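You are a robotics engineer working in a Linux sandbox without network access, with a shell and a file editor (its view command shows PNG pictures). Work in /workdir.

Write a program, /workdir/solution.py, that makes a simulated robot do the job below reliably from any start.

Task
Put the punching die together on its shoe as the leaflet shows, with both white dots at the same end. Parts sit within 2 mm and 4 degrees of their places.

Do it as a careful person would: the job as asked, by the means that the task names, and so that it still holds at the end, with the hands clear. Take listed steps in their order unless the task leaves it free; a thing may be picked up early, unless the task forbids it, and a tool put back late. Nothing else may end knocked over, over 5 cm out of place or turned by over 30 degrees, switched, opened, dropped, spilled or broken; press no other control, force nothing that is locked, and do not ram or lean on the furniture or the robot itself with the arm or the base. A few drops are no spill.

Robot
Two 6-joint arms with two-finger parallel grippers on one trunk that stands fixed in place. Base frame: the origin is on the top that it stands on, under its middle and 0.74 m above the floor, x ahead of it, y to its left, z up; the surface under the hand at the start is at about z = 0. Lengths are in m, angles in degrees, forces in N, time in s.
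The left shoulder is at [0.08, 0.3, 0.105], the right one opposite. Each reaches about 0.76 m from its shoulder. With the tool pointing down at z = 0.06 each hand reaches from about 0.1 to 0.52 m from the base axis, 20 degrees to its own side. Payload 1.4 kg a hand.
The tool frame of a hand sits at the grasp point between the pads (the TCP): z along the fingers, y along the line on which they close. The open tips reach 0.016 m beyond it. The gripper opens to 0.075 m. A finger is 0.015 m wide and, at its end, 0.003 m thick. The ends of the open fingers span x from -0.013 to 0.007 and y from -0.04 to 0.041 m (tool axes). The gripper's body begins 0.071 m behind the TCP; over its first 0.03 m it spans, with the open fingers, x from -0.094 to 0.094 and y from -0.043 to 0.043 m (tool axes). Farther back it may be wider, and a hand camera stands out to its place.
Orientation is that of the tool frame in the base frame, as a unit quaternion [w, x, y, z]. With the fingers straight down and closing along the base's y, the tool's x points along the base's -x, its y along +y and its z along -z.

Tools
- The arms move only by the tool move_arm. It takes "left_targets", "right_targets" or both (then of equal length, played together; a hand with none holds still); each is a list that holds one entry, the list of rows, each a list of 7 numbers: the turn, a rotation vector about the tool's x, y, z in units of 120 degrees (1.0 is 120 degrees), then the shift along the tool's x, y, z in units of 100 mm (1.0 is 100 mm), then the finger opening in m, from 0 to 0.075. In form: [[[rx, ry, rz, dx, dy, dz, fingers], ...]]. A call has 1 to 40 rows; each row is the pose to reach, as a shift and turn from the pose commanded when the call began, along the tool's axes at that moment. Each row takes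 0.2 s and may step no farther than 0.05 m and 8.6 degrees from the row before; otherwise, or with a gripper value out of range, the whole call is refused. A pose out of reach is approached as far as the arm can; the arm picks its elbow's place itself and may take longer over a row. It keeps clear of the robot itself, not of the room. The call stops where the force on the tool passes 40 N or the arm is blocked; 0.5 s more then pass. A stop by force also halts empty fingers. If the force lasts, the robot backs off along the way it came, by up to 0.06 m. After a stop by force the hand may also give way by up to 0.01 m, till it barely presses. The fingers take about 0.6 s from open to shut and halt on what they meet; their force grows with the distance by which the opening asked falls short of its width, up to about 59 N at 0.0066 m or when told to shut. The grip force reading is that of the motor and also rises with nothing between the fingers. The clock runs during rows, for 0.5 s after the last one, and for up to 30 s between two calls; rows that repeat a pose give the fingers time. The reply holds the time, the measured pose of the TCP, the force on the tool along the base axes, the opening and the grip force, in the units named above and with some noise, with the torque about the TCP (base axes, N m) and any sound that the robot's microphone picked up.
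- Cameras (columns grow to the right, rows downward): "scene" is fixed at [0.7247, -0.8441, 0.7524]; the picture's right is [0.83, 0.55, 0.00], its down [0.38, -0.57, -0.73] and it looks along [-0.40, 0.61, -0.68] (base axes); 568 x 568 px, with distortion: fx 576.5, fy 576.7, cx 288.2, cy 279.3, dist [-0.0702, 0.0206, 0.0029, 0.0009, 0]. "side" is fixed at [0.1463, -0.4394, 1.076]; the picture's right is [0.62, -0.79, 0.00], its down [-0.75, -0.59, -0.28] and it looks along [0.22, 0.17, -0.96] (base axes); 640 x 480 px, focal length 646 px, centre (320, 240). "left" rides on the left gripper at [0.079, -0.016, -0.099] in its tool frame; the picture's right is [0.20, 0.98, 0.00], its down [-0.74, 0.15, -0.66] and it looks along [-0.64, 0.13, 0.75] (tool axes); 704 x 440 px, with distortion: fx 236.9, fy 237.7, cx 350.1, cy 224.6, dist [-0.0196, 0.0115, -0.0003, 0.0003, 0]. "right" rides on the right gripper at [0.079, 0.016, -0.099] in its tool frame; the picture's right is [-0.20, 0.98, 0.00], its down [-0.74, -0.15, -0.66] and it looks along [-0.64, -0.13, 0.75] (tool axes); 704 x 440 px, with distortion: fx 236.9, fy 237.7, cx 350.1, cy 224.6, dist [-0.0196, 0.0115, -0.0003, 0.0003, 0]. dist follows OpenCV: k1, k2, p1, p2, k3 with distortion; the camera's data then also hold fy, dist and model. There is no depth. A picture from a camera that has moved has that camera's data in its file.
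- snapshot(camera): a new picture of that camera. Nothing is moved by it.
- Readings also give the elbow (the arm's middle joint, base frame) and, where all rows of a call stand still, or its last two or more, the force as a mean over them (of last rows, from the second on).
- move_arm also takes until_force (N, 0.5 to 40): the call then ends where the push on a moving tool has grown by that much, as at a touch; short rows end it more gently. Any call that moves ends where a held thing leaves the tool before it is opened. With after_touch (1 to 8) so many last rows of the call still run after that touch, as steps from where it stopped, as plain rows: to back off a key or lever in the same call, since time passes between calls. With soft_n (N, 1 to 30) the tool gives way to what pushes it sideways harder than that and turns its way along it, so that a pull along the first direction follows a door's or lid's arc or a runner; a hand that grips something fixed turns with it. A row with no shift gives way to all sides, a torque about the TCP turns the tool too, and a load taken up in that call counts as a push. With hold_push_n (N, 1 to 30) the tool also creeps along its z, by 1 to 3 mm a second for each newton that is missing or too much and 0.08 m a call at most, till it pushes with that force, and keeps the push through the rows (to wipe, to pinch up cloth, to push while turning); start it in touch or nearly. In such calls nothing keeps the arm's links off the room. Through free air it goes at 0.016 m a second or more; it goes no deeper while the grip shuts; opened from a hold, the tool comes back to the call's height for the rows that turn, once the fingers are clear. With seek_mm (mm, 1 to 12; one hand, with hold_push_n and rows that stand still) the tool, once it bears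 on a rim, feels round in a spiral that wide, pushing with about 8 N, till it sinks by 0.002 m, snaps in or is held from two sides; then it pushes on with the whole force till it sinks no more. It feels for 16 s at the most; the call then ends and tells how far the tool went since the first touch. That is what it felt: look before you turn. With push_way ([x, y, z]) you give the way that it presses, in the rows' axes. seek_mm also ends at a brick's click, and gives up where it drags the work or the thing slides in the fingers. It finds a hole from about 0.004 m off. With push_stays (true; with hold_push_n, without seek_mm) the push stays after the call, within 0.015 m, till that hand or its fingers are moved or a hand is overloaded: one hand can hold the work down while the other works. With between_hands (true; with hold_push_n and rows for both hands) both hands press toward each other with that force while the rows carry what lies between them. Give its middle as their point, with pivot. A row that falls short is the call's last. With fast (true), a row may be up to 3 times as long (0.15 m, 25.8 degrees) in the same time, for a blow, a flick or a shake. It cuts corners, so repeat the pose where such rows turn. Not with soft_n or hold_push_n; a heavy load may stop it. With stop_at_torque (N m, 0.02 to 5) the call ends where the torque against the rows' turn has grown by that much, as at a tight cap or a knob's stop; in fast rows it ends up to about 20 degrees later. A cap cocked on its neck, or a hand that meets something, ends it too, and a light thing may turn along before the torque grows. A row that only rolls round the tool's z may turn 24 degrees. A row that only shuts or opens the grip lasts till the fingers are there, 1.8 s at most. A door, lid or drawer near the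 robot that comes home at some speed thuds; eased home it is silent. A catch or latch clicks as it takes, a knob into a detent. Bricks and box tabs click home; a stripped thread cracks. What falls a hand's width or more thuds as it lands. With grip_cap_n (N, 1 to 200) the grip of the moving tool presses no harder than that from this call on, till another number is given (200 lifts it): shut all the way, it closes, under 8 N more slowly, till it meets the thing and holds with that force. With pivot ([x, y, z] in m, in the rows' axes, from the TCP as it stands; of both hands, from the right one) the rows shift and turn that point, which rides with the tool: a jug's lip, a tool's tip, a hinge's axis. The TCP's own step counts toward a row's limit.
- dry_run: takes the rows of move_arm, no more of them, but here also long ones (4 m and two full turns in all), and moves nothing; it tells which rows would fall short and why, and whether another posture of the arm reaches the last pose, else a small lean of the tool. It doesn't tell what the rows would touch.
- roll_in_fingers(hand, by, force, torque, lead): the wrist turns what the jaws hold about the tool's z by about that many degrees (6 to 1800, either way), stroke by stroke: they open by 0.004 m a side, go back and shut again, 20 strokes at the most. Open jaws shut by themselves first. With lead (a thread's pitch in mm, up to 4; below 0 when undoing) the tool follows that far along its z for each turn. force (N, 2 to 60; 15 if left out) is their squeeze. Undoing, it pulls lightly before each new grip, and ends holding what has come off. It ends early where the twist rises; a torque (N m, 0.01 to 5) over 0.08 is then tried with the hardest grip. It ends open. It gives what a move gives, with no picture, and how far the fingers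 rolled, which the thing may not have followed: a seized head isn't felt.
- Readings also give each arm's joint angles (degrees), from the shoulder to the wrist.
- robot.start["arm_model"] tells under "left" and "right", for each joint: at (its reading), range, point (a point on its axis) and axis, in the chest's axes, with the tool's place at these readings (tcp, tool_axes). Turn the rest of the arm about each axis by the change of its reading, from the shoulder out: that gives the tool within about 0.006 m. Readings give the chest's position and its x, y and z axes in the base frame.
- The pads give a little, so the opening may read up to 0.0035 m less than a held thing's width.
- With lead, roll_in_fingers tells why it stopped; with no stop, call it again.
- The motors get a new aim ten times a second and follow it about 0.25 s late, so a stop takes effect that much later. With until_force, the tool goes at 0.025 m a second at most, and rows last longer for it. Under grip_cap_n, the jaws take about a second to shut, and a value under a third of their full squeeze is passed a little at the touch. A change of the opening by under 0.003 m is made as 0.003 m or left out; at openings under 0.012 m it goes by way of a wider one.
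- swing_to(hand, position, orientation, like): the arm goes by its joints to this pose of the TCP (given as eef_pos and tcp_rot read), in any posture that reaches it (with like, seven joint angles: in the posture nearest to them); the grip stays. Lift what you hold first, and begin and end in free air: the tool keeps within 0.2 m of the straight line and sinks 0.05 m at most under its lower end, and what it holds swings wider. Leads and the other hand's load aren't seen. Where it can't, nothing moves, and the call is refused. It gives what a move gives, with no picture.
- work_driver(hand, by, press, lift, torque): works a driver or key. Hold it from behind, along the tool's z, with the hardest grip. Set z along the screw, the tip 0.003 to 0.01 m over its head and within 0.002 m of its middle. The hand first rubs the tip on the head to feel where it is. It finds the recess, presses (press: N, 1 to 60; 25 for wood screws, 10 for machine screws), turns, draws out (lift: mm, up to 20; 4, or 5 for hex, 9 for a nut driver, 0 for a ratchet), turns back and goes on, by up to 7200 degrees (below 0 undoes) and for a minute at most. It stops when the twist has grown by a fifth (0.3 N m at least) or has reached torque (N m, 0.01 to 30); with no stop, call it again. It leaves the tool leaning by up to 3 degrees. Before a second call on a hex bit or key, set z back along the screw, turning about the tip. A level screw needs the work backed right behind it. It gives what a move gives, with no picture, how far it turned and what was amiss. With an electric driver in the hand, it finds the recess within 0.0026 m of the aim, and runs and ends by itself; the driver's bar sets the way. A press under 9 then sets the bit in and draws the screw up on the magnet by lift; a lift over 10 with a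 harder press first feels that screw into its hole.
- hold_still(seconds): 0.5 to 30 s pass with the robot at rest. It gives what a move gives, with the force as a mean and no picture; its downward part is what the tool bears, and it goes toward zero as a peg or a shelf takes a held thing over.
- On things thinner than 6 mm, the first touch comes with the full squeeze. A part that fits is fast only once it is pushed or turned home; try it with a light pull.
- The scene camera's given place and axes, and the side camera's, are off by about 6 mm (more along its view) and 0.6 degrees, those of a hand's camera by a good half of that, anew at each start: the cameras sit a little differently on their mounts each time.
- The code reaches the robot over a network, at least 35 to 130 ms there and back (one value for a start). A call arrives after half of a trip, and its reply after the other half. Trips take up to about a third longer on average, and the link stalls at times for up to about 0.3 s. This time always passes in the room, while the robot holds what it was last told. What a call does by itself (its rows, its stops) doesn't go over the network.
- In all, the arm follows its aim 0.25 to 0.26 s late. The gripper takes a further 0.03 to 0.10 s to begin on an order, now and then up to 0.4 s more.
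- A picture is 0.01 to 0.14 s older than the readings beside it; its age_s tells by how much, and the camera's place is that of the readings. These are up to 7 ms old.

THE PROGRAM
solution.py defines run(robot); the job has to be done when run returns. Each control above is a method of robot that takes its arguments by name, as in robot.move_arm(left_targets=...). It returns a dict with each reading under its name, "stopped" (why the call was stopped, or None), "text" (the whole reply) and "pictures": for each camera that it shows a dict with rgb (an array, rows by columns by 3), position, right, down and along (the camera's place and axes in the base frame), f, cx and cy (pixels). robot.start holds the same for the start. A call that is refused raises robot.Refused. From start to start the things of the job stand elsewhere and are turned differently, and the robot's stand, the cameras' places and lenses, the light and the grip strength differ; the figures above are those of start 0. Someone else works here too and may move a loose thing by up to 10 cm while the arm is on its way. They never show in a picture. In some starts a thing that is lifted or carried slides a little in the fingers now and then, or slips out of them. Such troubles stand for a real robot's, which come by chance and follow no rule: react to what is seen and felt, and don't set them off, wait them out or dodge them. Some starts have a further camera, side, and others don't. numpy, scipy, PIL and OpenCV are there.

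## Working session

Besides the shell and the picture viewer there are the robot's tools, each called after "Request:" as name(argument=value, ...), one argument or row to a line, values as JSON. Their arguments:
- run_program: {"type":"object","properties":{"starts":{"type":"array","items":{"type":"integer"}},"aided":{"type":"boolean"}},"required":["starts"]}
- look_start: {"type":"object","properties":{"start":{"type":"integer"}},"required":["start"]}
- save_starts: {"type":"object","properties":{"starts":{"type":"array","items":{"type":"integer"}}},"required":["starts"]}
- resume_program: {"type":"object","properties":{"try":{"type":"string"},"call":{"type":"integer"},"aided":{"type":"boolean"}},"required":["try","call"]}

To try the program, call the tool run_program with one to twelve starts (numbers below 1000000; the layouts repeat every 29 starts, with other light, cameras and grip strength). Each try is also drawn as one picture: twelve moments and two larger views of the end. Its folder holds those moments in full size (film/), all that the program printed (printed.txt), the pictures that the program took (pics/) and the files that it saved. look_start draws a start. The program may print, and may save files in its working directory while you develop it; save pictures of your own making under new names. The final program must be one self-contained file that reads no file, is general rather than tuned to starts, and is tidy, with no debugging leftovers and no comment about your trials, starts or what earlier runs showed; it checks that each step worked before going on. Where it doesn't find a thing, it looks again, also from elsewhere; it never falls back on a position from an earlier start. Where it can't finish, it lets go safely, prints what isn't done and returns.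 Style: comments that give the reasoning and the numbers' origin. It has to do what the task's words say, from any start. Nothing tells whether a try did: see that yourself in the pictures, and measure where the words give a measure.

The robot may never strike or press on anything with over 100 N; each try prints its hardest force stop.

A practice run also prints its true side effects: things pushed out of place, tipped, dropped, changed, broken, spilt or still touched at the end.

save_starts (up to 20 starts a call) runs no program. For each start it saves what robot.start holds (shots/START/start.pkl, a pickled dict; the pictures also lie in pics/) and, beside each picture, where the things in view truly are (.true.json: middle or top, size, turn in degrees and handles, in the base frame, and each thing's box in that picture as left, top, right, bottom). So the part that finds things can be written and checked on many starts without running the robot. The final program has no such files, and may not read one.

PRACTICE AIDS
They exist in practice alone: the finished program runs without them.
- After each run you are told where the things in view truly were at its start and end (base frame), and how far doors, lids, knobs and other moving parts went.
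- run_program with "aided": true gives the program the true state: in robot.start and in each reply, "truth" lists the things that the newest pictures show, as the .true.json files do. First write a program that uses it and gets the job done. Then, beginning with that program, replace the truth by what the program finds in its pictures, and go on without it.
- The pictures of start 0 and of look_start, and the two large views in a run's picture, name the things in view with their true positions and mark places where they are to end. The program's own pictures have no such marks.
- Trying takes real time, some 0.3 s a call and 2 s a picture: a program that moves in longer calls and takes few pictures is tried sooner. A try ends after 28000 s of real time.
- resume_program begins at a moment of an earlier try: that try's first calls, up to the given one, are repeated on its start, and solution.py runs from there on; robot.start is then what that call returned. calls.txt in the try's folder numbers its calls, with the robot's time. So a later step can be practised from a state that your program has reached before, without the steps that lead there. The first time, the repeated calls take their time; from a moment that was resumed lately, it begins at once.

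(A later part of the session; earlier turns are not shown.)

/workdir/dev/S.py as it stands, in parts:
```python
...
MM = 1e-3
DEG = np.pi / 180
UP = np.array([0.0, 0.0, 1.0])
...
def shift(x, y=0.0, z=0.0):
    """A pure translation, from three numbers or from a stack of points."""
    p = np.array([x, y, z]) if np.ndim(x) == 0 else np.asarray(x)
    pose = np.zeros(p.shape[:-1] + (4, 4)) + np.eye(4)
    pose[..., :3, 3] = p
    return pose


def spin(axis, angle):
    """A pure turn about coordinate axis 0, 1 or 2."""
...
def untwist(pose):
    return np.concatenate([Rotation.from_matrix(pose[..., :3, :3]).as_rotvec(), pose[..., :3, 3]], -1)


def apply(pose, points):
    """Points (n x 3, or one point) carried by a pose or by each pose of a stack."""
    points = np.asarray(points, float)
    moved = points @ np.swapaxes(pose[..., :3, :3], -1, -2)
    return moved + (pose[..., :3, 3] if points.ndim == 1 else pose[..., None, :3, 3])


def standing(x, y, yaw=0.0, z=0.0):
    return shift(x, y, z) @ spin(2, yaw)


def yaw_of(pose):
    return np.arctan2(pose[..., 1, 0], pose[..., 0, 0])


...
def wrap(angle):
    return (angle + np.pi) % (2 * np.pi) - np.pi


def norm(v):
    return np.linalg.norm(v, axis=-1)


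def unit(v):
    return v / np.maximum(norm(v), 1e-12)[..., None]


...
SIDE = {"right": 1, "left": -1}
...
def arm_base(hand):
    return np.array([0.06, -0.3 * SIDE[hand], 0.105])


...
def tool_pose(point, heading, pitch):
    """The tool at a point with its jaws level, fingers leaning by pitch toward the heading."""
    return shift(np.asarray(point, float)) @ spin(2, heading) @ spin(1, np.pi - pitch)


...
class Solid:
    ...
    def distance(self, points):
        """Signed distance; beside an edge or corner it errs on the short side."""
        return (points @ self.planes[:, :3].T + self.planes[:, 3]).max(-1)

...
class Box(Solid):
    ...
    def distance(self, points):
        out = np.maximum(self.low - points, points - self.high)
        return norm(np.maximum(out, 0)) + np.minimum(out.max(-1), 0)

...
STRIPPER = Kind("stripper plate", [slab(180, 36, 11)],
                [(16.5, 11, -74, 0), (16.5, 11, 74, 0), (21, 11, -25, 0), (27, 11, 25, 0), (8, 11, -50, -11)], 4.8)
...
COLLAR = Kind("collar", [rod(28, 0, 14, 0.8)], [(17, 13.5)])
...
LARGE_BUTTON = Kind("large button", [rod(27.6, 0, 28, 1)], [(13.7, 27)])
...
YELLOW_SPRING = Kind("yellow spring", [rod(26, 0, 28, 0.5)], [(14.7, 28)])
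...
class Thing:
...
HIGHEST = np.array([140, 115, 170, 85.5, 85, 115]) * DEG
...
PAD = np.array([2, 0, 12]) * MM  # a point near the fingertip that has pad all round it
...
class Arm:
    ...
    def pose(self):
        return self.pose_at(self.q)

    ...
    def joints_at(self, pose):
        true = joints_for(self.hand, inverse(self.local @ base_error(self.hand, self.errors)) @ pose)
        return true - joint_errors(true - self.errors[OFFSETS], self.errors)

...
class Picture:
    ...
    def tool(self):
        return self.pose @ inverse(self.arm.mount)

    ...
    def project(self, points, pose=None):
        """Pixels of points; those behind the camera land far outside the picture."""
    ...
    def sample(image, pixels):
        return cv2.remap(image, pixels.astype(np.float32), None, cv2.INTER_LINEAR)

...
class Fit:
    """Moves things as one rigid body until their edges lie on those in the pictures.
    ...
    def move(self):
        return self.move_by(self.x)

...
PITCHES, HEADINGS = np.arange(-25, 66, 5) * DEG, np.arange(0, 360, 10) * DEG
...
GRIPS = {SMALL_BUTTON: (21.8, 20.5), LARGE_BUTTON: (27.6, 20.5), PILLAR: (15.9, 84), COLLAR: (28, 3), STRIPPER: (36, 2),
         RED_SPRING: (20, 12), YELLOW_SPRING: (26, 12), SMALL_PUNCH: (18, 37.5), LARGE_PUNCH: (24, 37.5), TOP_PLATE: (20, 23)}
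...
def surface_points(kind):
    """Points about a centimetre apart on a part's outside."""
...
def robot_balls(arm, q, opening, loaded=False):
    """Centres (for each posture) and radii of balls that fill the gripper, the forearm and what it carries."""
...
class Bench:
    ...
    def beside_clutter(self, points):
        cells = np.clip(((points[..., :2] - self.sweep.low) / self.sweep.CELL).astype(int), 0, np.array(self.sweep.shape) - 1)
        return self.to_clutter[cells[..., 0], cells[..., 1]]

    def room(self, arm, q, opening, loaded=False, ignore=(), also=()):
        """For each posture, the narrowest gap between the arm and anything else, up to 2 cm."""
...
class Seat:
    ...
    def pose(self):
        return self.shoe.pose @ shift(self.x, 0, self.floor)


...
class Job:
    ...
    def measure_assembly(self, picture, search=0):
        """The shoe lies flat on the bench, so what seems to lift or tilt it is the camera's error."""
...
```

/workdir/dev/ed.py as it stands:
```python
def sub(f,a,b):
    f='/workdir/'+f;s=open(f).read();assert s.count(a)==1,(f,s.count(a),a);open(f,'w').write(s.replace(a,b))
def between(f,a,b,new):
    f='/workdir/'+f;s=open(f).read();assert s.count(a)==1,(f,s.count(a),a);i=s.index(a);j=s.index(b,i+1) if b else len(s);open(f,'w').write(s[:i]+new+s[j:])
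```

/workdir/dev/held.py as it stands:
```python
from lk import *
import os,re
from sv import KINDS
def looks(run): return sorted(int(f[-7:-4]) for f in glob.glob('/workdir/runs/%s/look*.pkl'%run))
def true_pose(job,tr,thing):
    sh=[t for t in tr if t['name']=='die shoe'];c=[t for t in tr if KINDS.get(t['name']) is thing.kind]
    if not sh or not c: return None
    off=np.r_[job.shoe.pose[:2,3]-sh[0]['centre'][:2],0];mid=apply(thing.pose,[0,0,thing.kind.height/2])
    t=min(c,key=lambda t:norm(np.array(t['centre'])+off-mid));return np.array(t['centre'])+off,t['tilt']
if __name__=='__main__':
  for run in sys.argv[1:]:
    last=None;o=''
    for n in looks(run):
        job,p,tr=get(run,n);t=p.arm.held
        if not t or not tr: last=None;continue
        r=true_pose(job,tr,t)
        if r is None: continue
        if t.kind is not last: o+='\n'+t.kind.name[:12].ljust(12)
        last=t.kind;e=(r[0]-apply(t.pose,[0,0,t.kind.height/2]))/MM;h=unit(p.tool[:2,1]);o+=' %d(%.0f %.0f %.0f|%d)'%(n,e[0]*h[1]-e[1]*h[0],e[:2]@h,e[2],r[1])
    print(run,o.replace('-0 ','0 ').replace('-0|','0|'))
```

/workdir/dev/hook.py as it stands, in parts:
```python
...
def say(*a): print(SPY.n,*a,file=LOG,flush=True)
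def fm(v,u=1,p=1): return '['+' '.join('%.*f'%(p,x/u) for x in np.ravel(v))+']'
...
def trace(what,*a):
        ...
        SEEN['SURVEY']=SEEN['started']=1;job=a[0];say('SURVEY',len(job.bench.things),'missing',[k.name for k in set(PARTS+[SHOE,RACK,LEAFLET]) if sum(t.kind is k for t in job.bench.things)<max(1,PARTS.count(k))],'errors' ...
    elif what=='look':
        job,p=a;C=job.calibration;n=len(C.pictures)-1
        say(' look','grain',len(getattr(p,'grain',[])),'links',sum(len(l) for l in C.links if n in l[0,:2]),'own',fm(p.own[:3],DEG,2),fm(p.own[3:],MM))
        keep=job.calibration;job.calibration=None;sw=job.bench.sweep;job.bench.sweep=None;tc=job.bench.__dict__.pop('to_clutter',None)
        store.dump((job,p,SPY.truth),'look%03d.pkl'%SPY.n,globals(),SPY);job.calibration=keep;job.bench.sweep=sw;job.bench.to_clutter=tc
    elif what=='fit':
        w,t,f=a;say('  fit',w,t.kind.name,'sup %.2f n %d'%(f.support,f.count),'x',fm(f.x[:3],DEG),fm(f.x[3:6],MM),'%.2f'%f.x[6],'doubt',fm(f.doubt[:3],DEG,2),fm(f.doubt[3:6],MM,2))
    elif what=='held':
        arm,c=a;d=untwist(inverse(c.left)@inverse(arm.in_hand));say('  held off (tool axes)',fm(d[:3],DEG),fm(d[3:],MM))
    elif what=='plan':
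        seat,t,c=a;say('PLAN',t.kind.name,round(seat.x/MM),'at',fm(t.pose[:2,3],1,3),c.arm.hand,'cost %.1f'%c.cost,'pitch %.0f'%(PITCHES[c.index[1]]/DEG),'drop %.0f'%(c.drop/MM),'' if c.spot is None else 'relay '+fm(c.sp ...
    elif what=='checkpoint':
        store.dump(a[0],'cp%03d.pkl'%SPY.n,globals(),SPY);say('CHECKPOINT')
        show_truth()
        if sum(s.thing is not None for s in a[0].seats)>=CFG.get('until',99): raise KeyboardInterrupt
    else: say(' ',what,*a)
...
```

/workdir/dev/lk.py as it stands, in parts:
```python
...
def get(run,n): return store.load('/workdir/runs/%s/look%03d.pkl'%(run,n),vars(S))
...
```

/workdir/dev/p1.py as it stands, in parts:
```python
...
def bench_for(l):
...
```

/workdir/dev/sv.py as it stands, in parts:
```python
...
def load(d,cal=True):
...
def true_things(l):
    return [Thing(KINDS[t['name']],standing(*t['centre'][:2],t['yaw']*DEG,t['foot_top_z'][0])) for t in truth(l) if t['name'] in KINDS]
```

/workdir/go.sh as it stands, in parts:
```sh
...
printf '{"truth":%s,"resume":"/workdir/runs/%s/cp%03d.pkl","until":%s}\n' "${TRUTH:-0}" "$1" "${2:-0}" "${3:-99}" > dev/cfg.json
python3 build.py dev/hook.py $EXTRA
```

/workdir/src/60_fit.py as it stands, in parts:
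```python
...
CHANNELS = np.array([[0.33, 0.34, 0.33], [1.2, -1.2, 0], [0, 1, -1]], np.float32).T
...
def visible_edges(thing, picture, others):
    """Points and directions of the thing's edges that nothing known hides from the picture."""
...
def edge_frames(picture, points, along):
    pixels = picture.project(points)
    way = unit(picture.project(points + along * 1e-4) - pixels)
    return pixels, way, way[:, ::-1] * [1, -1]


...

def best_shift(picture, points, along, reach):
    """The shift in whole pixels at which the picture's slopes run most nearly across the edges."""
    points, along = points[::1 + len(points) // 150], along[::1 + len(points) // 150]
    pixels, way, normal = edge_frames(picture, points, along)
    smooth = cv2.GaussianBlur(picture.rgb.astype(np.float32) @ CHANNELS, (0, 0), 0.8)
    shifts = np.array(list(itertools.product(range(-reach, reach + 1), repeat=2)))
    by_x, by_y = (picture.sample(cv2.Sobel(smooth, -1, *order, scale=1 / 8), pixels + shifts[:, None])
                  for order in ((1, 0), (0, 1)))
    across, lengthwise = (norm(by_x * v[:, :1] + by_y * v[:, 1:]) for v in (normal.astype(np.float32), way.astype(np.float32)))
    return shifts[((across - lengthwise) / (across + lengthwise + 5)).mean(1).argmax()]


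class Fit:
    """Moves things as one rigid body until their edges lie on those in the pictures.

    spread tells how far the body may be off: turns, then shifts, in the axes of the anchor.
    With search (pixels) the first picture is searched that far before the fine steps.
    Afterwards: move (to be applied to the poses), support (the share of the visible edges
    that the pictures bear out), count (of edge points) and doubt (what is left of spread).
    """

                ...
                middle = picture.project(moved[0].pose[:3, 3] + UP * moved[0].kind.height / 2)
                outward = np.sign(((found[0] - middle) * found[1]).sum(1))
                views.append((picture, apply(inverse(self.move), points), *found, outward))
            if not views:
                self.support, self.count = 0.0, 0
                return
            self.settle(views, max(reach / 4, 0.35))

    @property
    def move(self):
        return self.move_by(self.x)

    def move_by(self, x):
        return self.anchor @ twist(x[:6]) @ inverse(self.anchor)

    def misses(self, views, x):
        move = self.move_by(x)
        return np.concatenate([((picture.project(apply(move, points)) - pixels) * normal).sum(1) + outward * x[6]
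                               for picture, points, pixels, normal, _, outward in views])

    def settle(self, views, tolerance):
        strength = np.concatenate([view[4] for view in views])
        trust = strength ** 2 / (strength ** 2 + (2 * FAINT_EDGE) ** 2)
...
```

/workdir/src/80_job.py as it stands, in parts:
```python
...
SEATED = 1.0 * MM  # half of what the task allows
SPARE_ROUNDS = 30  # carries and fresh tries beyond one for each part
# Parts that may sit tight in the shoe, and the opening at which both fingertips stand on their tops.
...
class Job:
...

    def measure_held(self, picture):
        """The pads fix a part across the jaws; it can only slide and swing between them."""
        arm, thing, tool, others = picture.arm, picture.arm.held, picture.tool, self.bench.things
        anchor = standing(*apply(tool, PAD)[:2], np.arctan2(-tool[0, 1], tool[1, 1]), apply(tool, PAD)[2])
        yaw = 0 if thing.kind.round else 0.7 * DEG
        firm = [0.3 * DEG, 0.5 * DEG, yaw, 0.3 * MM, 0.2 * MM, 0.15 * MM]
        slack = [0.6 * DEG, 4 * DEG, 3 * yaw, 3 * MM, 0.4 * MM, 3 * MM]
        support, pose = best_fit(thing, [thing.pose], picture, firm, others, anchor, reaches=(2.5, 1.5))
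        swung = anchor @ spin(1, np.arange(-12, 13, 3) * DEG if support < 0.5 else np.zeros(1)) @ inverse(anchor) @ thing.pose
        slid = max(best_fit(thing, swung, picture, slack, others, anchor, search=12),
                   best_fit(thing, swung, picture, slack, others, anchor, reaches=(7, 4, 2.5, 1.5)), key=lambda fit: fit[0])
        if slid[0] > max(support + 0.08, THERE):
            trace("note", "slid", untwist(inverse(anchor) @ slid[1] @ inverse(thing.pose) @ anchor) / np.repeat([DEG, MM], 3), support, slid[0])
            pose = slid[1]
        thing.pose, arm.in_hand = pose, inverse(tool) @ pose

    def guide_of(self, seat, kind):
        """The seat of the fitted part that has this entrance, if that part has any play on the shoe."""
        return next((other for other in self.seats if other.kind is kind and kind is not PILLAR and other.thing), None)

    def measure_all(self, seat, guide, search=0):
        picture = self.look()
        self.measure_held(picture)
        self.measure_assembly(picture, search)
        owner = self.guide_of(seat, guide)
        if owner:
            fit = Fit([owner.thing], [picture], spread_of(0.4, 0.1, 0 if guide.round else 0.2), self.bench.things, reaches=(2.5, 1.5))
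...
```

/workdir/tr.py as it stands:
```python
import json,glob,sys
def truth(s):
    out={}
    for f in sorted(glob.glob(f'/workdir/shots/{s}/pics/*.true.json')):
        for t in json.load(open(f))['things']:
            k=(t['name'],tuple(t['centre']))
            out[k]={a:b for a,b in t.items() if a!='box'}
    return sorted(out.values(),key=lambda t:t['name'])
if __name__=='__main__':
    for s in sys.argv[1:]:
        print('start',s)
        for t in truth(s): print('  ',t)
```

```bash
cd /workdir
cat > dev/hs.py <<'E'
from lk import *
import held,collections
def dataset(runs,skip={'021_start294':128,'021_start291':169}):
    out=[]
    for run in runs:
        last=None
        for n in held.looks(run):
            if n>skip.get(run,1e9): break
            job,p,tr=get(run,n);t=p.arm.held
            if not t or not tr: last=None;continue
            r=held.true_pose(job,tr,t);first=last is not t.kind;last=t.kind
            if r is None or norm(r[0]-t.pose[:3,3]-[0,0,t.kind.height/2])>.02: continue
            out.append((run,n,first,job,p,tr,t))
    return out
def axes(p,t):
    mid=apply(t.pose,[0,0,t.kind.height/2]);y=p.tool[:3,1];los=mid-p.eye;los=unit(los-y*(los@y));return np.array([los,np.cross(y,los),y])
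if __name__=='__main__':
    R=collections.defaultdict(list)
    for run,n,first,job,p,tr,t in dataset(['021_start29%d'%i for i in (1,2,3,4)]):
        try: job.measure_assembly(p,12)
        except Trouble: continue
        c,_=held.true_pose(job,tr,t);A=axes(p,t);tool=p.tool
        anchor=standing(*apply(tool,PAD)[:2],np.arctan2(-tool[0,1],tool[1,1]),apply(tool,PAD)[2])
        f=Fit([t],[p],[.3*DEG,.5*DEG,0 if t.kind.round else .7*DEG,3*MM,.2*MM,3*MM],job.bench.things,anchor,reaches=(4,2.5,1.5))
        mid=[0,0,t.kind.height/2]
        R[t.kind.name].append(np.r_[A@(apply(t.pose,mid)-c)/MM,A@(apply(f.move@t.pose,mid)-c)/MM,f.support,f.doubt[3]/MM,f.x[6],first])
    for k,v in R.items():
        v=np.array(v);ok=abs(v[:,:3]).max(1)<3.5;v=v[ok];f=v[:,-1]>0
        print(k[:12].ljust(12),len(v),'grasp',v[f,:3].mean(0).round(1),v[f,:3].std(0).round(1),'fit',v[:,3:6].mean(0).round(1),v[:,3:6].std(0).round(1),v[:,6:9].mean(0).round(2))
E
cd dev && python3 hs.py
```

```text
small button 11 grasp [0.2 0.  0.1] [0.5 0.4 0.5] fit [ 0.8 -0.2 -0.1] [0.4 0.4 0.6] [ 0.61  0.73 -0.05]
large button 12 grasp [ 0.3 -0.1  0.1] [0.4 0.3 0.3] fit [ 0.6 -0.1  0.1] [0.8 0.3 0.4] [0.65 0.7  0.02]
pillar       14 grasp [0.8 0.1 0.1] [0.9 0.3 0.7] fit [ 0.6 -0.3 -0. ] [0.6 0.4 0.4] [0.55 0.84 0.07]
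collar       8 grasp [ 0.5 -0.3  0.2] [0.3 0.2 0.4] fit [-0.4 -0.4  0.2] [0.6 0.3 0.3] [ 0.73  0.65 -0.03]
stripper pla 16 grasp [-0.  -0.  -0.1] [0.1 0.2 0.3] fit [-0.3 -0.1 -0.4] [0.6 0.5 0.3] [0.8  0.07 0.  ]
red spring   6 grasp [ 1.3 -0.5 -0.2] [0.5 0.1 0.1] fit [ 0.7 -0.4 -0.2] [0.5 0.2 0.2] [ 0.78  0.8  -0.01]
yellow sprin 12 grasp [ 0.9 -0.1 -0.3] [0.7 0.6 0. ] fit [ 1.  -0.5 -0.1] [0.7 0.4 0.2] [0.81 0.77 0.  ]
small punch  6 grasp [ 0.5 -0.1  0.1] [0.5 0.  0.1] fit [ 1.4 -0.2 -0.2] [0.4 0.2 0.3] [ 0.78  0.79 -0.03]
large punch  9 grasp [-0.5 -0.   0.2] [0.4 0.1 0.2] fit [ 1.  -0.1  0. ] [1.  0.4 0.3] [ 0.8   0.8  -0.04]
top plate    9 grasp [-0.1 -0.  -0.1] [0.5 0.6 0.6] fit [ 0.1  0.2 -0.1] [0.5 0.3 0.4] [ 0.83  0.17 -0.26]
```

```bash
cd /workdir && cat > dev/x2.py <<'E'
from ed import *
between('src/60_fit.py','def best_shift(','class Fit:','''def agreement(picture, pixels, way):
    """For each set of pixels, how nearly the picture's slopes run across edges that lie that way."""
    smooth = cv2.GaussianBlur(picture.rgb.astype(np.float32) @ CHANNELS, (0, 0), 0.8)
    by_x, by_y = (picture.sample(cv2.Sobel(smooth, -1, *order, scale=1 / 8), pixels) for order in ((1, 0), (0, 1)))
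    cosine, sine = way.astype(np.float32).T[..., None]
    across, lengthwise = norm(by_x * sine - by_y * cosine), norm(by_x * cosine + by_y * sine)
    return ((across - lengthwise) / (across + lengthwise + 5)).mean(1)


def best_shift(picture, points, along, reach):
    """The shift in whole pixels at which the edges agree best with the picture."""
    pixels, way, _ = edge_frames(picture, *(a[::1 + len(points) // 150] for a in (points, along)))
    shifts = np.array(list(itertools.product(range(-reach, reach + 1), repeat=2)))
    return shifts[agreement(picture, pixels + shifts[:, None], way).argmax()]


def best_move(thing, moves, picture, others):
    """The thing's pose after that one of many small moves with which its edges agree best with the picture."""
    points, along = visible_edges(thing, picture, others)
    if not len(points):
        return thing.pose
    points, along = (a[::1 + len(points) // 150] for a in (points, along))
    return moves[agreement(picture, picture.project(apply(moves, points)), edge_frames(picture, points, along)[1]).argmax()] @ thing.pose


''')
sub('src/60_fit.py','''    @property
    def move(self):''','''    @property
    def evidence(self):
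        """The number of edge points borne out, beyond those that chance would give."""
        return (self.support - 0.15) * self.count

    @property
    def move(self):''')
between('src/80_job.py','    def measure_held(','    def guide_of(','''    def measure_held(self, picture):
        """The pads fix a part across the jaws; it can only slide and swing between them.

        Steel mirrors what is round it, so some of its edges are faint and a wrong pose may fit a few
        points better. A slide, and more so a swing, has to win by more points than that.
        """
        arm, thing, tool = picture.arm, picture.arm.held, picture.tool
        others = [other for other in self.bench.things if other is not thing]
        anchor = standing(*apply(tool, PAD)[:2], np.arctan2(-tool[0, 1], tool[1, 1]), apply(tool, PAD)[2])
        sight = unit(apply(inverse(anchor), apply(thing.pose, thing.kind.height * UP))
                     - apply(inverse(anchor), picture.eye) * [1, 0, 1])
        slides = (np.arange(-10, 10.1, 2.5)[:, None, None] * sight
                  + np.arange(-10, 10.1, 0.5)[:, None] * np.cross(sight, [0, 1, 0])).reshape(-1, 1, 3) * MM
        yaw, tried = 0 if thing.kind.round else 0.7 * DEG, []
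        for margin, swings, slack in ((0, None, 0.5 * MM), (MARGINS[0], [0], 2 * MM), (MARGINS[1], range(-14, 15), 2 * MM)):
            pose = thing.pose
            if swings:
                moves = anchor @ shift(slides) @ spin(1, np.array(swings) * DEG) @ inverse(anchor)
                pose = best_move(thing, moves.reshape(-1, 4, 4), picture, others)
            fit = Fit([Thing(thing.kind, pose)], [picture], [0.3 * DEG, 0.5 * DEG, yaw, slack, 0.2 * MM, slack], others, anchor, reaches=(2.5, 1.5))
            tried.append((fit.evidence - margin, fit.move @ pose, fit))
        best = max(tried, key=lambda one: one[0])
        trace("inhand", thing, anchor, tried, best)
        thing.pose, arm.in_hand = best[1], inverse(tool) @ best[1]

''')
sub('src/80_job.py','SPARE_ROUNDS = 30','MARGINS = [5, 16]\nSPARE_ROUNDS = 30')
sub('dev/hook.py',"    elif what=='held':","""    elif what=='inhand':
        t,an,tried,best=a;i=[x is best for x in tried].index(True);d=untwist(inverse(an)@best[1]@inverse(t.pose)@an)
        say('  note slid' if i else '  inhand',i,t.kind.name,fm(d[:3],DEG),fm(d[3:],MM),'ev',fm([x[0] for x in tried],1,0),'sup %.2f n %d'%(best[2].support,best[2].count))
    elif what=='held':""")
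E
cd dev && python3 x2.py && cd .. && sed -i 's/sight = unit(apply(inverse(anchor), apply(thing.pose, thing.kind.height \* UP))/sight = unit((apply(inverse(anchor), apply(thing.pose, thing.kind.height * UP))/; s/- apply(inverse(anchor), picture.eye) \* \[1, 0, 1\])/- apply(inverse(anchor), picture.eye)) * [1, 0, 1])/' src/80_job.py && ./go.sh none 0 && cat > dev/hs2.py <<'E'
from hs import *
import time
rng=np.random.default_rng(int(sys.argv[1]) if len(sys.argv)>1 else 0)
R=collections.defaultdict(list);G=collections.defaultdict(list)
def tr_(w,*a):
    global TR
    if w=='inhand': TR=a[2]
S.trace=tr_
t0=time.time();cnt=0
for run,n,first,job,p,tr,t in dataset(['021_start29%d'%i for i in (1,2,3,4)])[::int(os.environ.get('SKIP',2))] if (os:=__import__('os')) else 0:
    tool=p.tool;anchor=standing(*apply(tool,PAD)[:2],np.arctan2(-tool[0,1],tool[1,1]),apply(tool,PAD)[2])
    p0=t.pose.copy();job.measure_held(p);ref=t.pose.copy();ev=[x[2].evidence for x in TR];G[t.kind.name].append((ev[1]-ev[0],ev[2]-max(ev[:2])))
    if max(TR,key=lambda x:x[0]) is not TR[0]: print('moved',run[-3:],n,t.kind.name,(untwist(inverse(anchor)@ref@inverse(p0)@anchor)/np.repeat([DEG,MM],3)).round(1),np.round(ev))
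    for mode in (0,1):
        a=rng.uniform(0,2*np.pi);r=rng.uniform(2,8)*MM;sw=mode*rng.choice([-1,1])*rng.uniform(3,10)*DEG
        t.pose=anchor@shift(r*np.cos(a),0,r*np.sin(a))@spin(1,sw)@inverse(anchor)@ref
        job.measure_held(p);cnt+=1
        R[t.kind.name,mode].append((norm((t.pose-ref)[:2,3])/MM,norm(untwist(inverse(ref)@t.pose)[:2])/DEG))
print('s each',(time.time()-t0)/cnt/1.5)
for k in G:
    a,b=np.array(R[k,0]),np.array(R[k,1]);g=np.array(G[k])
    print(k[:12].ljust(12),len(g),'false gain',g.max(0).round(0),'slide med/max',np.median(a,0).round(1),a.max(0).round(1),'bad',(a[:,0]>1.5).sum(),'| swing',np.median(b,0).round(1),b.max(0).round(1),'bad',(b[:,0]>1.5).sum())
E
cd dev && SKIP=1 python3 hs2.py
```

```text
moved 291 98 large button [ 0.2  0.2  0.  -3.5  0.4  2.6] [46. 67. 42.]
moved 292 363 top plate [-0.2  0.3 -0.  -0.2  0.1 -1.3] [123. 145. 145.]
moved 293 272 stripper plate [-0.  -3.1 -0.   0.2  0.  -0.2] [ 66.  55. 140.]
s each 0.17936028677319724
small button 11 false gain [1. 0.] slide med/max [0.5 0. ] [1.8 0.1] bad 1 | swing [0.5 1.6] [3.2 7.1] bad 1
large button 13 false gain [21.  7.] slide med/max [0.4 0.1] [2.3 0.3] bad 3 | swing [0.5 0.8] [2.9 5.3] bad 4
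pillar       15 false gain [4. 4.] slide med/max [0.3 0.1] [6.3 0.7] bad 3 | swing [2.6 3.7] [10.5  9.7] bad 10
collar       8 false gain [1. 0.] slide med/max [0.1 0.1] [2.  0.1] bad 1 | swing [0.2 0.9] [2.  9.8] bad 1
stripper pla 16 false gain [ 0. 74.] slide med/max [0. 0.] [0.1 0.1] bad 0 | swing [0. 0.] [0.1 0.1] bad 0
red spring   6 false gain [1. 0.] slide med/max [0.1 0.2] [0.5 0.2] bad 0 | swing [1.3 7.1] [5.8 8.5] bad 2
yellow sprin 12 false gain [ 2. 14.] slide med/max [0.7 0.1] [1.3 0.3] bad 0 | swing [1.3 1.6] [3.5 8.1] bad 4
small punch  6 false gain [2. 3.] slide med/max [1.5 0.2] [1.9 0.4] bad 3 | swing [4.4 5.7] [8.2 9.5] bad 5
large punch  9 false gain [4. 4.] slide med/max [1.5 0.1] [3.7 0.5] bad 5 | swing [4.  4.6] [9.5 9.2] bad 9
top plate    9 false gain [22.  0.] slide med/max [0.  0.1] [0.1 0.2] bad 0 | swing [0.1 0.2] [0.1 0.3] bad 0
```

```bash
cd /workdir && cat dev/p1.py dev/sv.py; cut -c1-200 v/p1.txt | head -32; python3 -c "
import json,glob
t=json.load(open(glob.glob('shots/0/pics/*scene*.true.json')[0]))
t=t if isinstance(t,list) else t.get('things',t)
for x in t: print({k:v for k,v in x.items() if k in('name','centre','size','yaw','tilt')})"
```

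```text
from sv import *
def bench_for(l):
    class R: start=pickle.load(open('/workdir/shots/0/start.pkl','rb'))
    arms=[Arm(R,h) for h in SIDE]
    for a in arms: a.q=FOLDED.copy();a.errors[:]=0
    B=Bench(arms);B.things=true_things(l)
    L=[t for t in truth(l) if t['name']=='leaflet'] or [dict(centre=[.598,.22],yaw=-93)]
    lp=standing(*L[0]['centre'][:2],L[0]['yaw']*DEG);B.fixed+=[Thing(EASEL,lp),Thing(WALL,lp@shift(0,.26))]
    pl=sorted([t.pose for t in B.things if t.kind is PILLAR],key=lambda T:T[:3,3]@T[:3,0]);B.things.append(Thing(RACK,pl[0]@shift(.085,0,-.004)))
    class SW: low=np.array([-.1,-.75]);CELL=.002;shape=(500,750)
    B.sweep=SW;c=np.ones(SW.shape,np.uint8)
    for t in truth(l):
        if 'tin' in t['name'] or 'carton' in t['name']:
            pts=apply(standing(*t['centre'][:2],t['yaw']*DEG),np.array([[1,1,0],[1,-1,0],[-1,-1,0],[-1,1,0]])*t['size']/2)[:,:2];cv2.fillConvexPoly(c,((pts-SW.low)/.002).astype(np.int32)[:,::-1],0)
    B.to_clutter=cv2.distanceTransform(c,cv2.DIST_L2,3)*.002
    return B
if __name__=='__main__':
  for l in map(int,sys.argv[1:]) if sys.argv[1:] else range(29):
    B=bench_for(l);shoe=[t for t in B.things if t.kind is SHOE];done=[];o='';t0=time.time()
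    if not shoe: print(l,'no shoe');continue
    for st in STEPS:
        seat=Seat(shoe[0],*st);c=[t for t in B.things if t.kind is st[0] and t not in done];nm=''.join(w[0] for w in st[0].name.split()).upper()
        if not c: o+=f' {nm}?';continue
        t=c[0];o+=' '+nm+':'
        for k in range(4):
            p=B.plan(t,seat)
            if not np.isfinite(p.cost): o+='FAIL(r%.3f)'%min(norm(t.pose[:2,3]-arm_base(h)[:2]) for h in SIDE);break
            o+=p.arm.hand[0]+'%d'%round(PITCHES[p.index[1]]/DEG)
            if p.spot is None: o+='+%d'%round(p.drop/MM) if p.drop else '';break
            t.pose=p.spot;o+='>'
        t.pose=seat.pose;done.append(t)
    print(l,'%.0fs'%(time.time()-t0),o,flush=True)
import sys,pickle,glob,time,re;sys.path[:0]=['/workdir','/workdir/dev']
from S import *
import S
from tr import truth
np.set_printoptions(precision=2,suppress=True,linewidth=200)
def load(d,cal=True):
    class R: pass
    R.start,log=pickle.load(open(d+'/survey.pkl','rb'));arms={h:Arm(R,h) for h in SIDE}
    P=[Picture(arms[h],p) for h,p in log]
    C=Calibration(arms.values())
    if cal:
        for p in P: C.add(p,.08)
        for a in arms.values():
            mine=[p for p in P if p.arm is a];C.tips+=[(mine[0],)+t for t in fingertip_pixels(mine)]
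        C.solve((20,10,5,2,1,.6,.6,.6))
    return arms,P,C
def cached(d):
    arms,P,C=load(d,False);e,T=pickle.load(open(d+'/cal2.pkl','rb'))
    for a,x in zip(arms.values(),e): a.errors=x
    for p,t in zip(P,T): p.pose=t
    return arms,P
DIRS=sorted(f[:-11] for f in glob.glob('/workdir/runs/*/survey.pkl'))
def lay(d): return int(d.split('start')[-1])%29
if __name__=='__main__':
    U=np.r_[[DEG]*12,[MM]*3,[DEG]*3,[MM]*3]
    for d in sys.argv[1:] or DIRS:
        t=time.time();arms,P,C=load(d)
        print(d[-8:],'t',round(time.time()-t,1),'links',len(C.links),sum(map(len,C.links)),'cross',sum(P[int(l[0,0])].arm is not P[int(l[0,1])].arm for l in C.links),'miss',C.miss.round(2),'tips',C.tip_misses(np.r_[tuple(a.errors for a in arms.values())]).round(1),'own',(np.array([p.own for p in P])/U[9:15]).std(0))
        for a in arms.values(): print('  ',a.hand[0],(a.errors/U).round(1))
        pickle.dump(([a.errors for a in arms.values()],[p.pose for p in P]),open(d+'/cal2.pkl','wb'))
KINDS={'die shoe':SHOE,'guide pillar':PILLAR,'spacer collar':COLLAR,'small die button':SMALL_BUTTON,'large die button':LARGE_BUTTON,'red die spring':RED_SPRING,'yellow die spring':YELLOW_SPRING,'small punch':SMALL_PUNCH,'large punch':LARGE_PUNCH,'stripper plate':STRIPPER,'top plate':TOP_PLATE}
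def true_things(l):
    return [Thing(KINDS[t['name']],standing(*t['centre'][:2],t['yaw']*DEG,t['foot_top_z'][0])) for t in truth(l) if t['name'] in KINDS]
0 6s  SB:r15 LB:r20 P:r15 P:r30 C:r20+8 C:r30+4 SP:r35 RS:r15 YS:r20 SP:r20 LP:r25 TP:r25
1 8s  SB:r10 LB:r35 P:r10 P:r10 C:r10+12 C:r10+12 SP:r25 RS:r10 YS:r10 SP:r10 LP:r10 TP:r30
2 15s  SB:r10 LB:r10 P:r10 P:r10 C:r10+12 C:r20+8 SP:r10 RS:r10 YS:r5 SP:r10 LP:r10 TP:r55>r10
3 9s  SB:r10 LB:r10 P:r10 P:r10 C:r10+12 C:r10+12 SP:l30 RS:r15 YS:r25 SP:r10 LP:r10 TP:r10
4 11s  SB:r10 LB:r10 P:r10 P:r10 C:r15+12 C:r15+12 SP:l5>r10 RS:r35 YS:r15 SP:r25 LP:r0 TP:r10
5 11s  SB:l10 LB:l10 P:l25 P:l20 C:l10+12 C:l20+8 SP:FAIL(r0.575) RS:l10 YS:l10 SP:l10 LP:l10 TP:l15
6 14s  SB:r15 LB:r10 P:r10 P:r10 C:r10+12 C:r35 SP:l5>r10 RS:r10 YS:r10 SP:r10 LP:r10 TP:r25
7 21s  SB:l10 LB:l10 P:l25 P:l20 C:l10+12 C:r-15 SP:FAIL(r0.590) RS:l10 YS:l5 SP:l10 LP:l10 TP:l10
8 18s  SB:l10 LB:l10 P:l10 P:l10 C:l10+12 C:l10+12 SP:l5 RS:l10 YS:l10 SP:l10 LP:l10 TP:l20
9 10s  SB:r10 LB:r40 P:r10 P:r20 C:r15+12 C:r20+8 SP:l5>r25 RS:r40 YS:r10 SP:r15 LP:r15 TP:r20
10 10s  SB:l15 LB:r15 P:l10 P:l10 C:l10+12 C:l10+12 SP:l5 RS:r20 YS:l10 SP:l5 LP:l0 TP:l25
11 11s  SB:r10 LB:FAIL(r0.733) P:r15 P:r10 C:r15+12 C:r10+12 SP:l5>r10 RS:r20 YS:r10 SP:r10 LP:r5 TP:r30
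12 11s  SB:r10 LB:r10 P:r15 P:r10 C:r20+8 C:r30+4 SP:l10>r5 RS:r10 YS:r40 SP:r10 LP:r10 TP:r10
13 9s  SB:l10 LB:l10 P:l25 P:l20 C:l10+12 C:l10+12 SP:FAIL(r0.639) RS:l10 YS:l10 SP:l10 LP:l10 TP:l10
14 9s  SB:l10 LB:l10 P:l25 P:l20 C:l10+12 C:l15+12 SP:FAIL(r0.622) RS:l10 YS:l10 SP:l25 LP:l10 TP:l10
15 9s  SB:r10 LB:r10 P:r10 P:r10 C:r10+12 C:r45 SP:r15 RS:r10 YS:r10 SP:r40 LP:r10 TP:r20
16 15s  SB:l10 LB:l10 P:l10 P:l10 C:l10+12 C:r20+8 SP:l5 RS:l10 YS:l10 SP:l10 LP:l-5 TP:r10>l10
17 14s  SB:r10 LB:r10 P:r10 P:r10 C:r15+12 C:r10+12 SP:r20 RS:r10 YS:r15 SP:r10 LP:r10 TP:r45>r10
18 12s  SB:l10 LB:l10 P:l25 P:l20 C:l0+12 C:l15+12 SP:l20>l5 RS:l10 YS:l10 SP:l10 LP:l10 TP:l10
19 9s  SB:r10 LB:r10 P:r10 P:r10 C:r35 C:r10+12 SP:r20 RS:r10 YS:r15 SP:r10 LP:r5 TP:r15
20 12s  SB:r15 LB:r10 P:r25 P:r15 C:r25+4 C:r15+12 SP:r-15+16 RS:r15 YS:r30 SP:r20 LP:r15 TP:r45
21 10s  SB:r10 LB:r10 P:r10 P:r15 C:r10+12 C:FAIL(r0.677) SP:r20 RS:r20 YS:r10 SP:r10 LP:r10 TP:r25
22 12s  SB:r10 LB:r20 P:r10 P:r10 C:r15+12 C:FAIL(r0.690) SP:l5>r5 RS:r30 YS:r15 SP:r10 LP:r10 TP:r10
23 14s  SB:r10 LB:r10 P:r10 P:r10 C:r10+12 C:r10+12 SP:r5 RS:r25 YS:r15 SP:r10 LP:r10 TP:r50
24 7s  SB:r50 LB:r30 P:r15 P:r10 C:r35 C:r15+12 SP:r35 RS:r10 YS:r10 SP:r15 LP:r15 TP:r20
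25 11s  SB:r10 LB:r55>r10 P:r10 P:r15 C:r30+4 C:r20+8 SP:l10>r10 RS:r20 YS:r10 SP:r-10 LP:r10 TP:r15
26 9s  SB:r10 LB:r10 P:r10 P:r10 C:l10+12 C:r10+12 SP:l15 RS:r10 YS:r40 SP:r10 LP:r10 TP:r15
27 15s  SB:r45 LB:r25 P:r10 P:r10 C:r10+12 C:r15+12 SP:l5>r10 RS:r10 YS:FAIL(r0.684) SP:r10 LP:r10 TP:r10
28 10s  SB:r10 LB:r10 P:r10 P:r15 C:r40 C:r20+8 SP:r15 RS:r10 YS:r10 SP:r10 LP:r10 TP:r25
{'name': 'die shoe', 'centre': [0.54, -0.189, 0.012], 'size': [0.196, 0.09, 0.024], 'yaw': -48.0, 'tilt': 0}
{'name': 'guide pillar', 'centre': [0.17, 0.0, 0.06], 'size': [0.016, 0.016, 0.112], 'yaw': -45.0, 'tilt': 0}
{'name': 'spacer collar', 'centre': [0.493, -0.292, 0.007], 'size': [0.027, 0.027, 0.014], 'yaw': -57.0, 'tilt': 0}
{'name': 'guide pillar', 'centre': [0.21, -0.04, 0.06], 'size': [0.016, 0.016, 0.112], 'yaw': -45.0, 'tilt': 0}
{'name': 'spacer collar', 'centre': [0.462, -0.254, 0.007], 'size': [0.027, 0.027, 0.014], 'yaw': 63.0, 'tilt': 0}
{'name': 'small die button', 'centre': [0.433, -0.104, 0.014], 'size': [0.021, 0.021, 0.028], 'yaw': 80.0, 'tilt': 0}
{'name': 'red die spring', 'centre': [0.467, -0.445, 0.014], 'size': [0.019, 0.019, 0.028], 'yaw': -73.0, 'tilt': 0}
{'name': 'small punch', 'centre': [0.343, -0.283, 0.023], 'size': [0.018, 0.018, 0.046], 'yaw': -146.0, 'tilt': 0}
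{'name': 'large die button', 'centre': [0.427, -0.381, 0.014], 'size': [0.027, 0.027, 0.028], 'yaw': 85.0, 'tilt': 0}
{'name': 'yellow die spring', 'centre': [0.561, -0.461, 0.014], 'size': [0.025, 0.025, 0.028], 'yaw': 54.0, 'tilt': 0}
{'name': 'large punch', 'centre': [0.403, -0.29, 0.023], 'size': [0.024, 0.024, 0.046], 'yaw': -77.0, 'tilt': 0}
{'name': 'stripper plate', 'centre': [0.352, -0.018, 0.006], 'size': [0.18, 0.036, 0.011], 'yaw': -7.0, 'tilt': 0}
{'name': 'top plate', 'centre': [0.411, -0.516, 0.023], 'size': [0.184, 0.044, 0.046], 'yaw': 144.0, 'tilt': 0}
{'name': 'spotting blue tin', 'centre': [0.339, 0.339, 0.03], 'size': [0.07, 0.07, 0.06], 'yaw': -45.0, 'tilt': 0}
{'name': 'leaflet', 'centre': [0.614, 0.003, 0.133], 'size': [0.42, 0.193, 0.265], 'yaw': -49.0, 'tilt': 0}
```

```bash
cd /workdir/dev && cat > x3.py <<'E'
from p1 import *
for l,k in ((5,STRIPPER),(7,STRIPPER),(13,STRIPPER),(14,STRIPPER),(11,LARGE_BUTTON),(21,COLLAR),(22,COLLAR),(27,YELLOW_SPRING)):
    B=bench_for(l);t=max((t for t in B.things if t.kind is k),key=lambda t:min(norm(t.pose[:2,3]-arm_base(h)[:2]) for h in SIDE))
    o=''
    for h in SIDE:
        d=t.pose[:2,3]-arm_base(h)[:2];az=np.arctan2(d[1],d[0]);o+=' %s r%.3f az%.0f axis%.0f'%(h[0],norm(d),az/DEG,(wrap(2*(yaw_of(t.pose)-az))/2)/DEG)
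    pts=apply(t.pose,surface_points(k))
    print(l,k.name,t.pose[:2,3].round(3),o,sorted((round(x.distance(pts).min()*1000),x.kind.name) for x in B.things+B.fixed if x is not t)[:3])
rs=[];
for l in range(29):
    for t in true_things(l): rs.append((min(norm(t.pose[:2,3]-arm_base(h)[:2]) for h in SIDE),l,t.kind.name))
print([(round(r,3),l,n[:8]) for r,l,n in sorted(rs)[::-1][:16]], np.histogram([r[0] for r in rs],np.arange(.1,.8,.05))[0])
E
python3 x3.py
```

```text
5 stripper plate [0.64 0.3 ]  r r0.830 az46 axis34 l r0.575 az-0 axis80 [(32, 'rack'), (59, 'pillar'), (64, 'easel')]
7 stripper plate [0.65 0.3 ]  r r0.844 az46 axis29 l r0.590 az0 axis75 [(53, 'rack'), (79, 'pillar'), (92, 'easel')]
13 stripper plate [0.7  0.34]  r r0.902 az45 axis67 l r0.639 az3 axis-71 [(49, 'rack'), (76, 'pillar'), (87, 'easel')]
14 stripper plate [0.68 0.27]  r r0.840 az42 axis46 l r0.622 az-3 axis-89 [(55, 'easel'), (64, 'small punch'), (77, 'rack')]
11 large button [ 0.79 -0.27]  r r0.733 az3 axis-23 l r0.925 az-38 axis18 [(70, 'easel'), (138, 'top plate'), (220, 'collar')]
21 collar [ 0.73 -0.21]  r r0.677 az8 axis79 l r0.840 az-37 axis-56 [(53, 'easel'), (70, 'top plate'), (208, 'red spring')]
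22 collar [ 0.75 -0.3 ]  r r0.690 az0 axis46 l r0.914 az-41 axis87 [(142, 'red spring'), (145, 'easel'), (150, 'large button')]
27 yellow spring [ 0.72 -0.14]  r r0.684 az14 axis50 l r0.794 az-33 axis-83 [(33, 'easel'), (126, 'large button'), (152, 'small button')]
[(np.float64(0.733), 11, 'large bu'), (np.float64(0.703), 25, 'large bu'), (np.float64(0.69), 22, 'collar'), (np.float64(0.688), 2, 'top plat'), (np.float64(0.684), 27, 'yellow s'), (np.float64(0.678), 23, 'top plat'), (np.float64(0.677), 21, 'collar'), (np.float64(0.67), 24, 'small bu'), (np.float64(0.651), 15, 'collar'), (np.float64(0.647), 27, 'small bu'), (np.float64(0.644), 28, 'collar'), (np.float64(0.643), 17, 'top plat'), (np.float64(0.641), 20, 'top plat'), (np.float64(0.639), 13, 'stripper'), (np.float64(0.637), 9, 'large bu'), (np.float64(0.631), 26, 'yellow s')] [ 6 26 60 65 45 45 38 33 22 11 14  7  2]
```

```bash
cd /workdir/dev && cat > x4.py <<'E'
from p1 import *
for l,k in ((5,STRIPPER),(7,STRIPPER),(13,STRIPPER),(14,STRIPPER),(11,LARGE_BUTTON),(21,COLLAR),(22,COLLAR),(27,YELLOW_SPRING)):
    B=bench_for(l);t=max((t for t in B.things if t.kind is k),key=lambda t:min(norm(t.pose[:2,3]-arm_base(h)[:2]) for h in SIDE))
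    arm=min(B.arms,key=lambda a:norm(t.pose[:2,3]-arm_base(a.hand)[:2]));d=t.pose[:2,3]-arm_base(arm.hand)[:2];az=np.arctan2(d[1],d[0]);o=''
    P=np.arange(20,70,2)*DEG
    for v in ((10,20,30,40) if k is STRIPPER else (0,3,6)):
        best=(0,)
        for s in (-1,1):
          for e in (0,np.pi):
            for x in (np.arange(-70,71,14) if k is STRIPPER else [0]):
                hd=yaw_of(t.pose)+e+s*v*DEG if k is STRIPPER else az
                tip=2*MM if k is STRIPPER else k.height-8*MM
                pt=apply(t.pose,[x*MM,0,0])-(0 if k is STRIPPER else v*MM*np.r_[unit(d),0])
                tool=tool_pose(pt+(tip+4*MM*np.cos(P)+5*MM*np.sin(P))[:,None]*UP,hd+0*P,P)@shift(-PAD)
                q=arm.joints_at(tool);ok=~np.isnan(q).any(1)&(abs(q[:,3:])<HIGHEST[3:]).all(1)
                if ok.any():
                    gap=B.room(arm,q[ok],.075 if k is STRIPPER else .042)
                    for qq,g,p in zip(q[ok],gap,P[ok]):
                        if g>.0005 and qq[2]/DEG>best[0]: best=(round(qq[2]/DEG),round(p/DEG),x,round(g/MM,1))
        o+=f' {v}:{best}'
    print(l,k.name[:8],o.replace('np.float64','').replace('np.int64',''))
E
python3 x4.py
```

```text
5 stripper  10:(0,) 20:(48, 50, (70), (2.6)) 30:(64, 50, (42), (2.6)) 40:(74, 50, (42), (2.6))
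7 stripper  10:(0,) 20:(46, 50, (0), (2.6)) 30:(63, 50, (0), (2.6)) 40:(73, 50, (56), (2.6))
13 stripper  10:(0,) 20:(0,) 30:(37, 50, (70), (2.6)) 40:(55, 50, (70), (2.6))
14 stripper  10:(0,) 20:(0,) 30:(0,) 40:(42, 50, (70), (2.6))
11 large bu  0:(0,) 3:(0,) 6:(0,)
21 collar  0:(0,) 3:(0,) 6:(0,)
22 collar  0:(33, 52, 0, (4.5)) 3:(36, 52, 0, (4.5)) 6:(39, 52, 0, (4.5))
27 yellow s  0:(0,) 3:(0,) 6:(0,)
```

```bash
cd /workdir/dev && cat > x4.py <<'E'
from p1 import *
for l,k in ((11,LARGE_BUTTON),(21,COLLAR),(22,COLLAR),(27,YELLOW_SPRING)):
    B=bench_for(l);t=max((t for t in B.things if t.kind is k),key=lambda t:min(norm(t.pose[:2,3]-arm_base(h)[:2]) for h in SIDE))
    arm=min(B.arms,key=lambda a:norm(t.pose[:2,3]-arm_base(a.hand)[:2]));d=t.pose[:2,3]-arm_base(arm.hand)[:2];az=np.arctan2(d[1],d[0]);o=''
    P,H=[a.ravel() for a in np.meshgrid(np.arange(40,75,1)*DEG,np.arange(-40,41,5)*DEG)]
    for roll in (0,15,-15,30,-30):
      for v in (0,6):
        tip=k.height-8*MM
        tool=tool_pose(t.pose[:3,3]+(tip+4*MM*np.cos(P)+5*MM*np.sin(P))[:,None]*UP-v*MM*np.c_[np.cos(az+H),np.sin(az+H),0*H],az+H,P)@shift(-PAD)
        tool=tool@shift(PAD)@spin(2,roll*DEG)@shift(-PAD)
        q=arm.joints_at(tool);ok=~np.isnan(q).any(1);best=(0,)
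        if ok.any():
            gap=B.room(arm,q[ok],GRIPS[k][0]*MM+.014);best=(-1,round(gap.max()/MM))
            for qq,g,p,h in zip(q[ok],gap,P[ok],H[ok]):
                if g>.001 and qq[2]/DEG>best[0]: best=(round(qq[2]/DEG),round(p/DEG),round(h/DEG),round(g/MM))
        o+=f' r{roll}s{v}:'+','.join(map(str,best))
    print(l,k.name[:8],o)
    if l in(21,27):
        tool=tool_pose(t.pose[:3,3]+(tip+6*MM)*UP,az,50*DEG)@shift(-PAD);q=arm.joints_at(tool);c,r=robot_balls(arm,q,.04)
        print('   ',sorted((round((x.distance(c)-r).min()*1000),x.kind.name) for x in B.things+B.fixed)[:3],(B.beside_clutter(c)-r).min())
E
python3 x4.py
```

```text
11 large bu  r0s0:-1,-10 r0s6:-1,-4 r15s0:-1,-3 r15s6:25,61,-5,2 r-15s0:-1,-11 r-15s6:-1,-8 r30s0:39,65,-5,3 r30s6:45,65,-10,3 r-30s0:-1,-6 r-30s6:-1,-5
21 collar  r0s0:-1,-1 r0s6:39,53,25,2 r15s0:51,54,-15,1 r15s6:39,48,-5,1 r-15s0:37,52,25,1 r-15s6:47,52,20,2 r30s0:-1,-1 r30s6:-1,-1 r-30s0:-1,-1 r-30s6:-1,-1
    [(-16, 'top plate'), (1, 'easel'), (6, 'collar')] 0.5969135975837707
22 collar  r0s0:37,53,0,2 r0s6:43,53,0,2 r15s0:45,55,0,2 r15s6:48,55,5,2 r-15s0:35,52,5,2 r-15s6:41,52,5,2 r30s0:-1,-2 r30s6:-1,-1 r-30s0:-1,-2 r-30s6:-1,-1
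27 yellow s  r0s0:-1,0 r0s6:-1,0 r15s0:-1,0 r15s6:50,59,20,1 r-15s0:-1,-1 r-15s6:20,58,40,1 r30s0:55,64,20,2 r30s6:65,65,15,2 r-30s0:-1,-5 r-30s6:-1,0
    [(-18, 'easel'), (7, 'yellow spring'), (36, 'large button')] 0.562786898612976
```

```bash
cd /workdir && cat runs/0{17,19,20,21}_*/trace.txt | grep "fit loose" | awk '{k=$4" "$5; for(i=1;i<=NF;i++) if($i=="sup") s=$(i+1); sub(/ sup/,"",k); a[k]=a[k]" "s} END{for(k in a) print k":"a[k]}' | sed 's/0\./ /g; s/  / /g'; cat runs/0{17,19,20,21}_*/trace.txt | grep "note proud" | awk '{printf "%s/%s/%s ", $4,$6,$8} END{print ""}'
```

```text
pillar: 56 47 62 54 59 48 59 58 67 58 66 49 58 49 54 47 57 49 67 52 54 49
red spring: 93 76 90 76 89 72 93 81
large button: 58 61 62 56 79 72 64 65 64 69 59 62
top plate: 65 64 62 62 63 62 59 60 73 72 72 74
yellow spring: 78 69 83 71 75 66 84 73
small punch: 76 68 74 67 64 48 70 70
small button: 06 51 37 08 48 39 08 77 77 61 67 64 63 64 59
stripper plate: 81 71 81 71 84 72 85 85
large punch: 75 72 72 62 65 56 80 69
collar: 76 73 74 64 75 69 75 61 70 69 78 76 04 79 79 79 70 80 71
-0.3/0.2/ -0.0/0.4/ -0.4/0.2/ -0.6/0.1/ 0.4/0.1/ -0.5/0.1/ 0.3/0.1/ 0.7/0.2/ -0.3/0.6/ 0.2/0.4/ 0.4/0.1/ 0.3/1.1/ 0.1/1.0/0.74 -0.3/0.0/0.76 0.3/0.4/0.82 -0.4/0.1/0.62 1.4/2.2/0.27 9.5/2.4/0.39 11.6/2.8/0.34 -9.8/2.3/0.36 0.7/0.2/0.75 -0.3/0.1/0.81 -0.4/0.1/0.56 -0.8/0.1/0.48 -0.4/0.1/0.67 0.4/0.1/0.65 0.8/0.1/0.78 0.2/0.2/0.76 0.5/0.2/0.77 0.9/0.2/0.66 0.0/0.0/0.79 0.4/1.0/0.8 -0.2/0.1/0.79 -0.3/0.1/0.84 -0.2/0.0/0.49 -0.8/0.2/0.57 0.5/0.1/0.73 -0.2/0.1/0.71 0.8/0.1/0.8 0.2/0.3/0.81 0.3/0.3/0.82 1.0/0.3/0.71 1.1/0.1/0.88 0.5/0.1/0.85 1.1/1.0/0.82 1.1/1.1/0.84 0.9/1.0/0.82 0.2/0.1/0.76 -0.2/0.1/0.81 
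```

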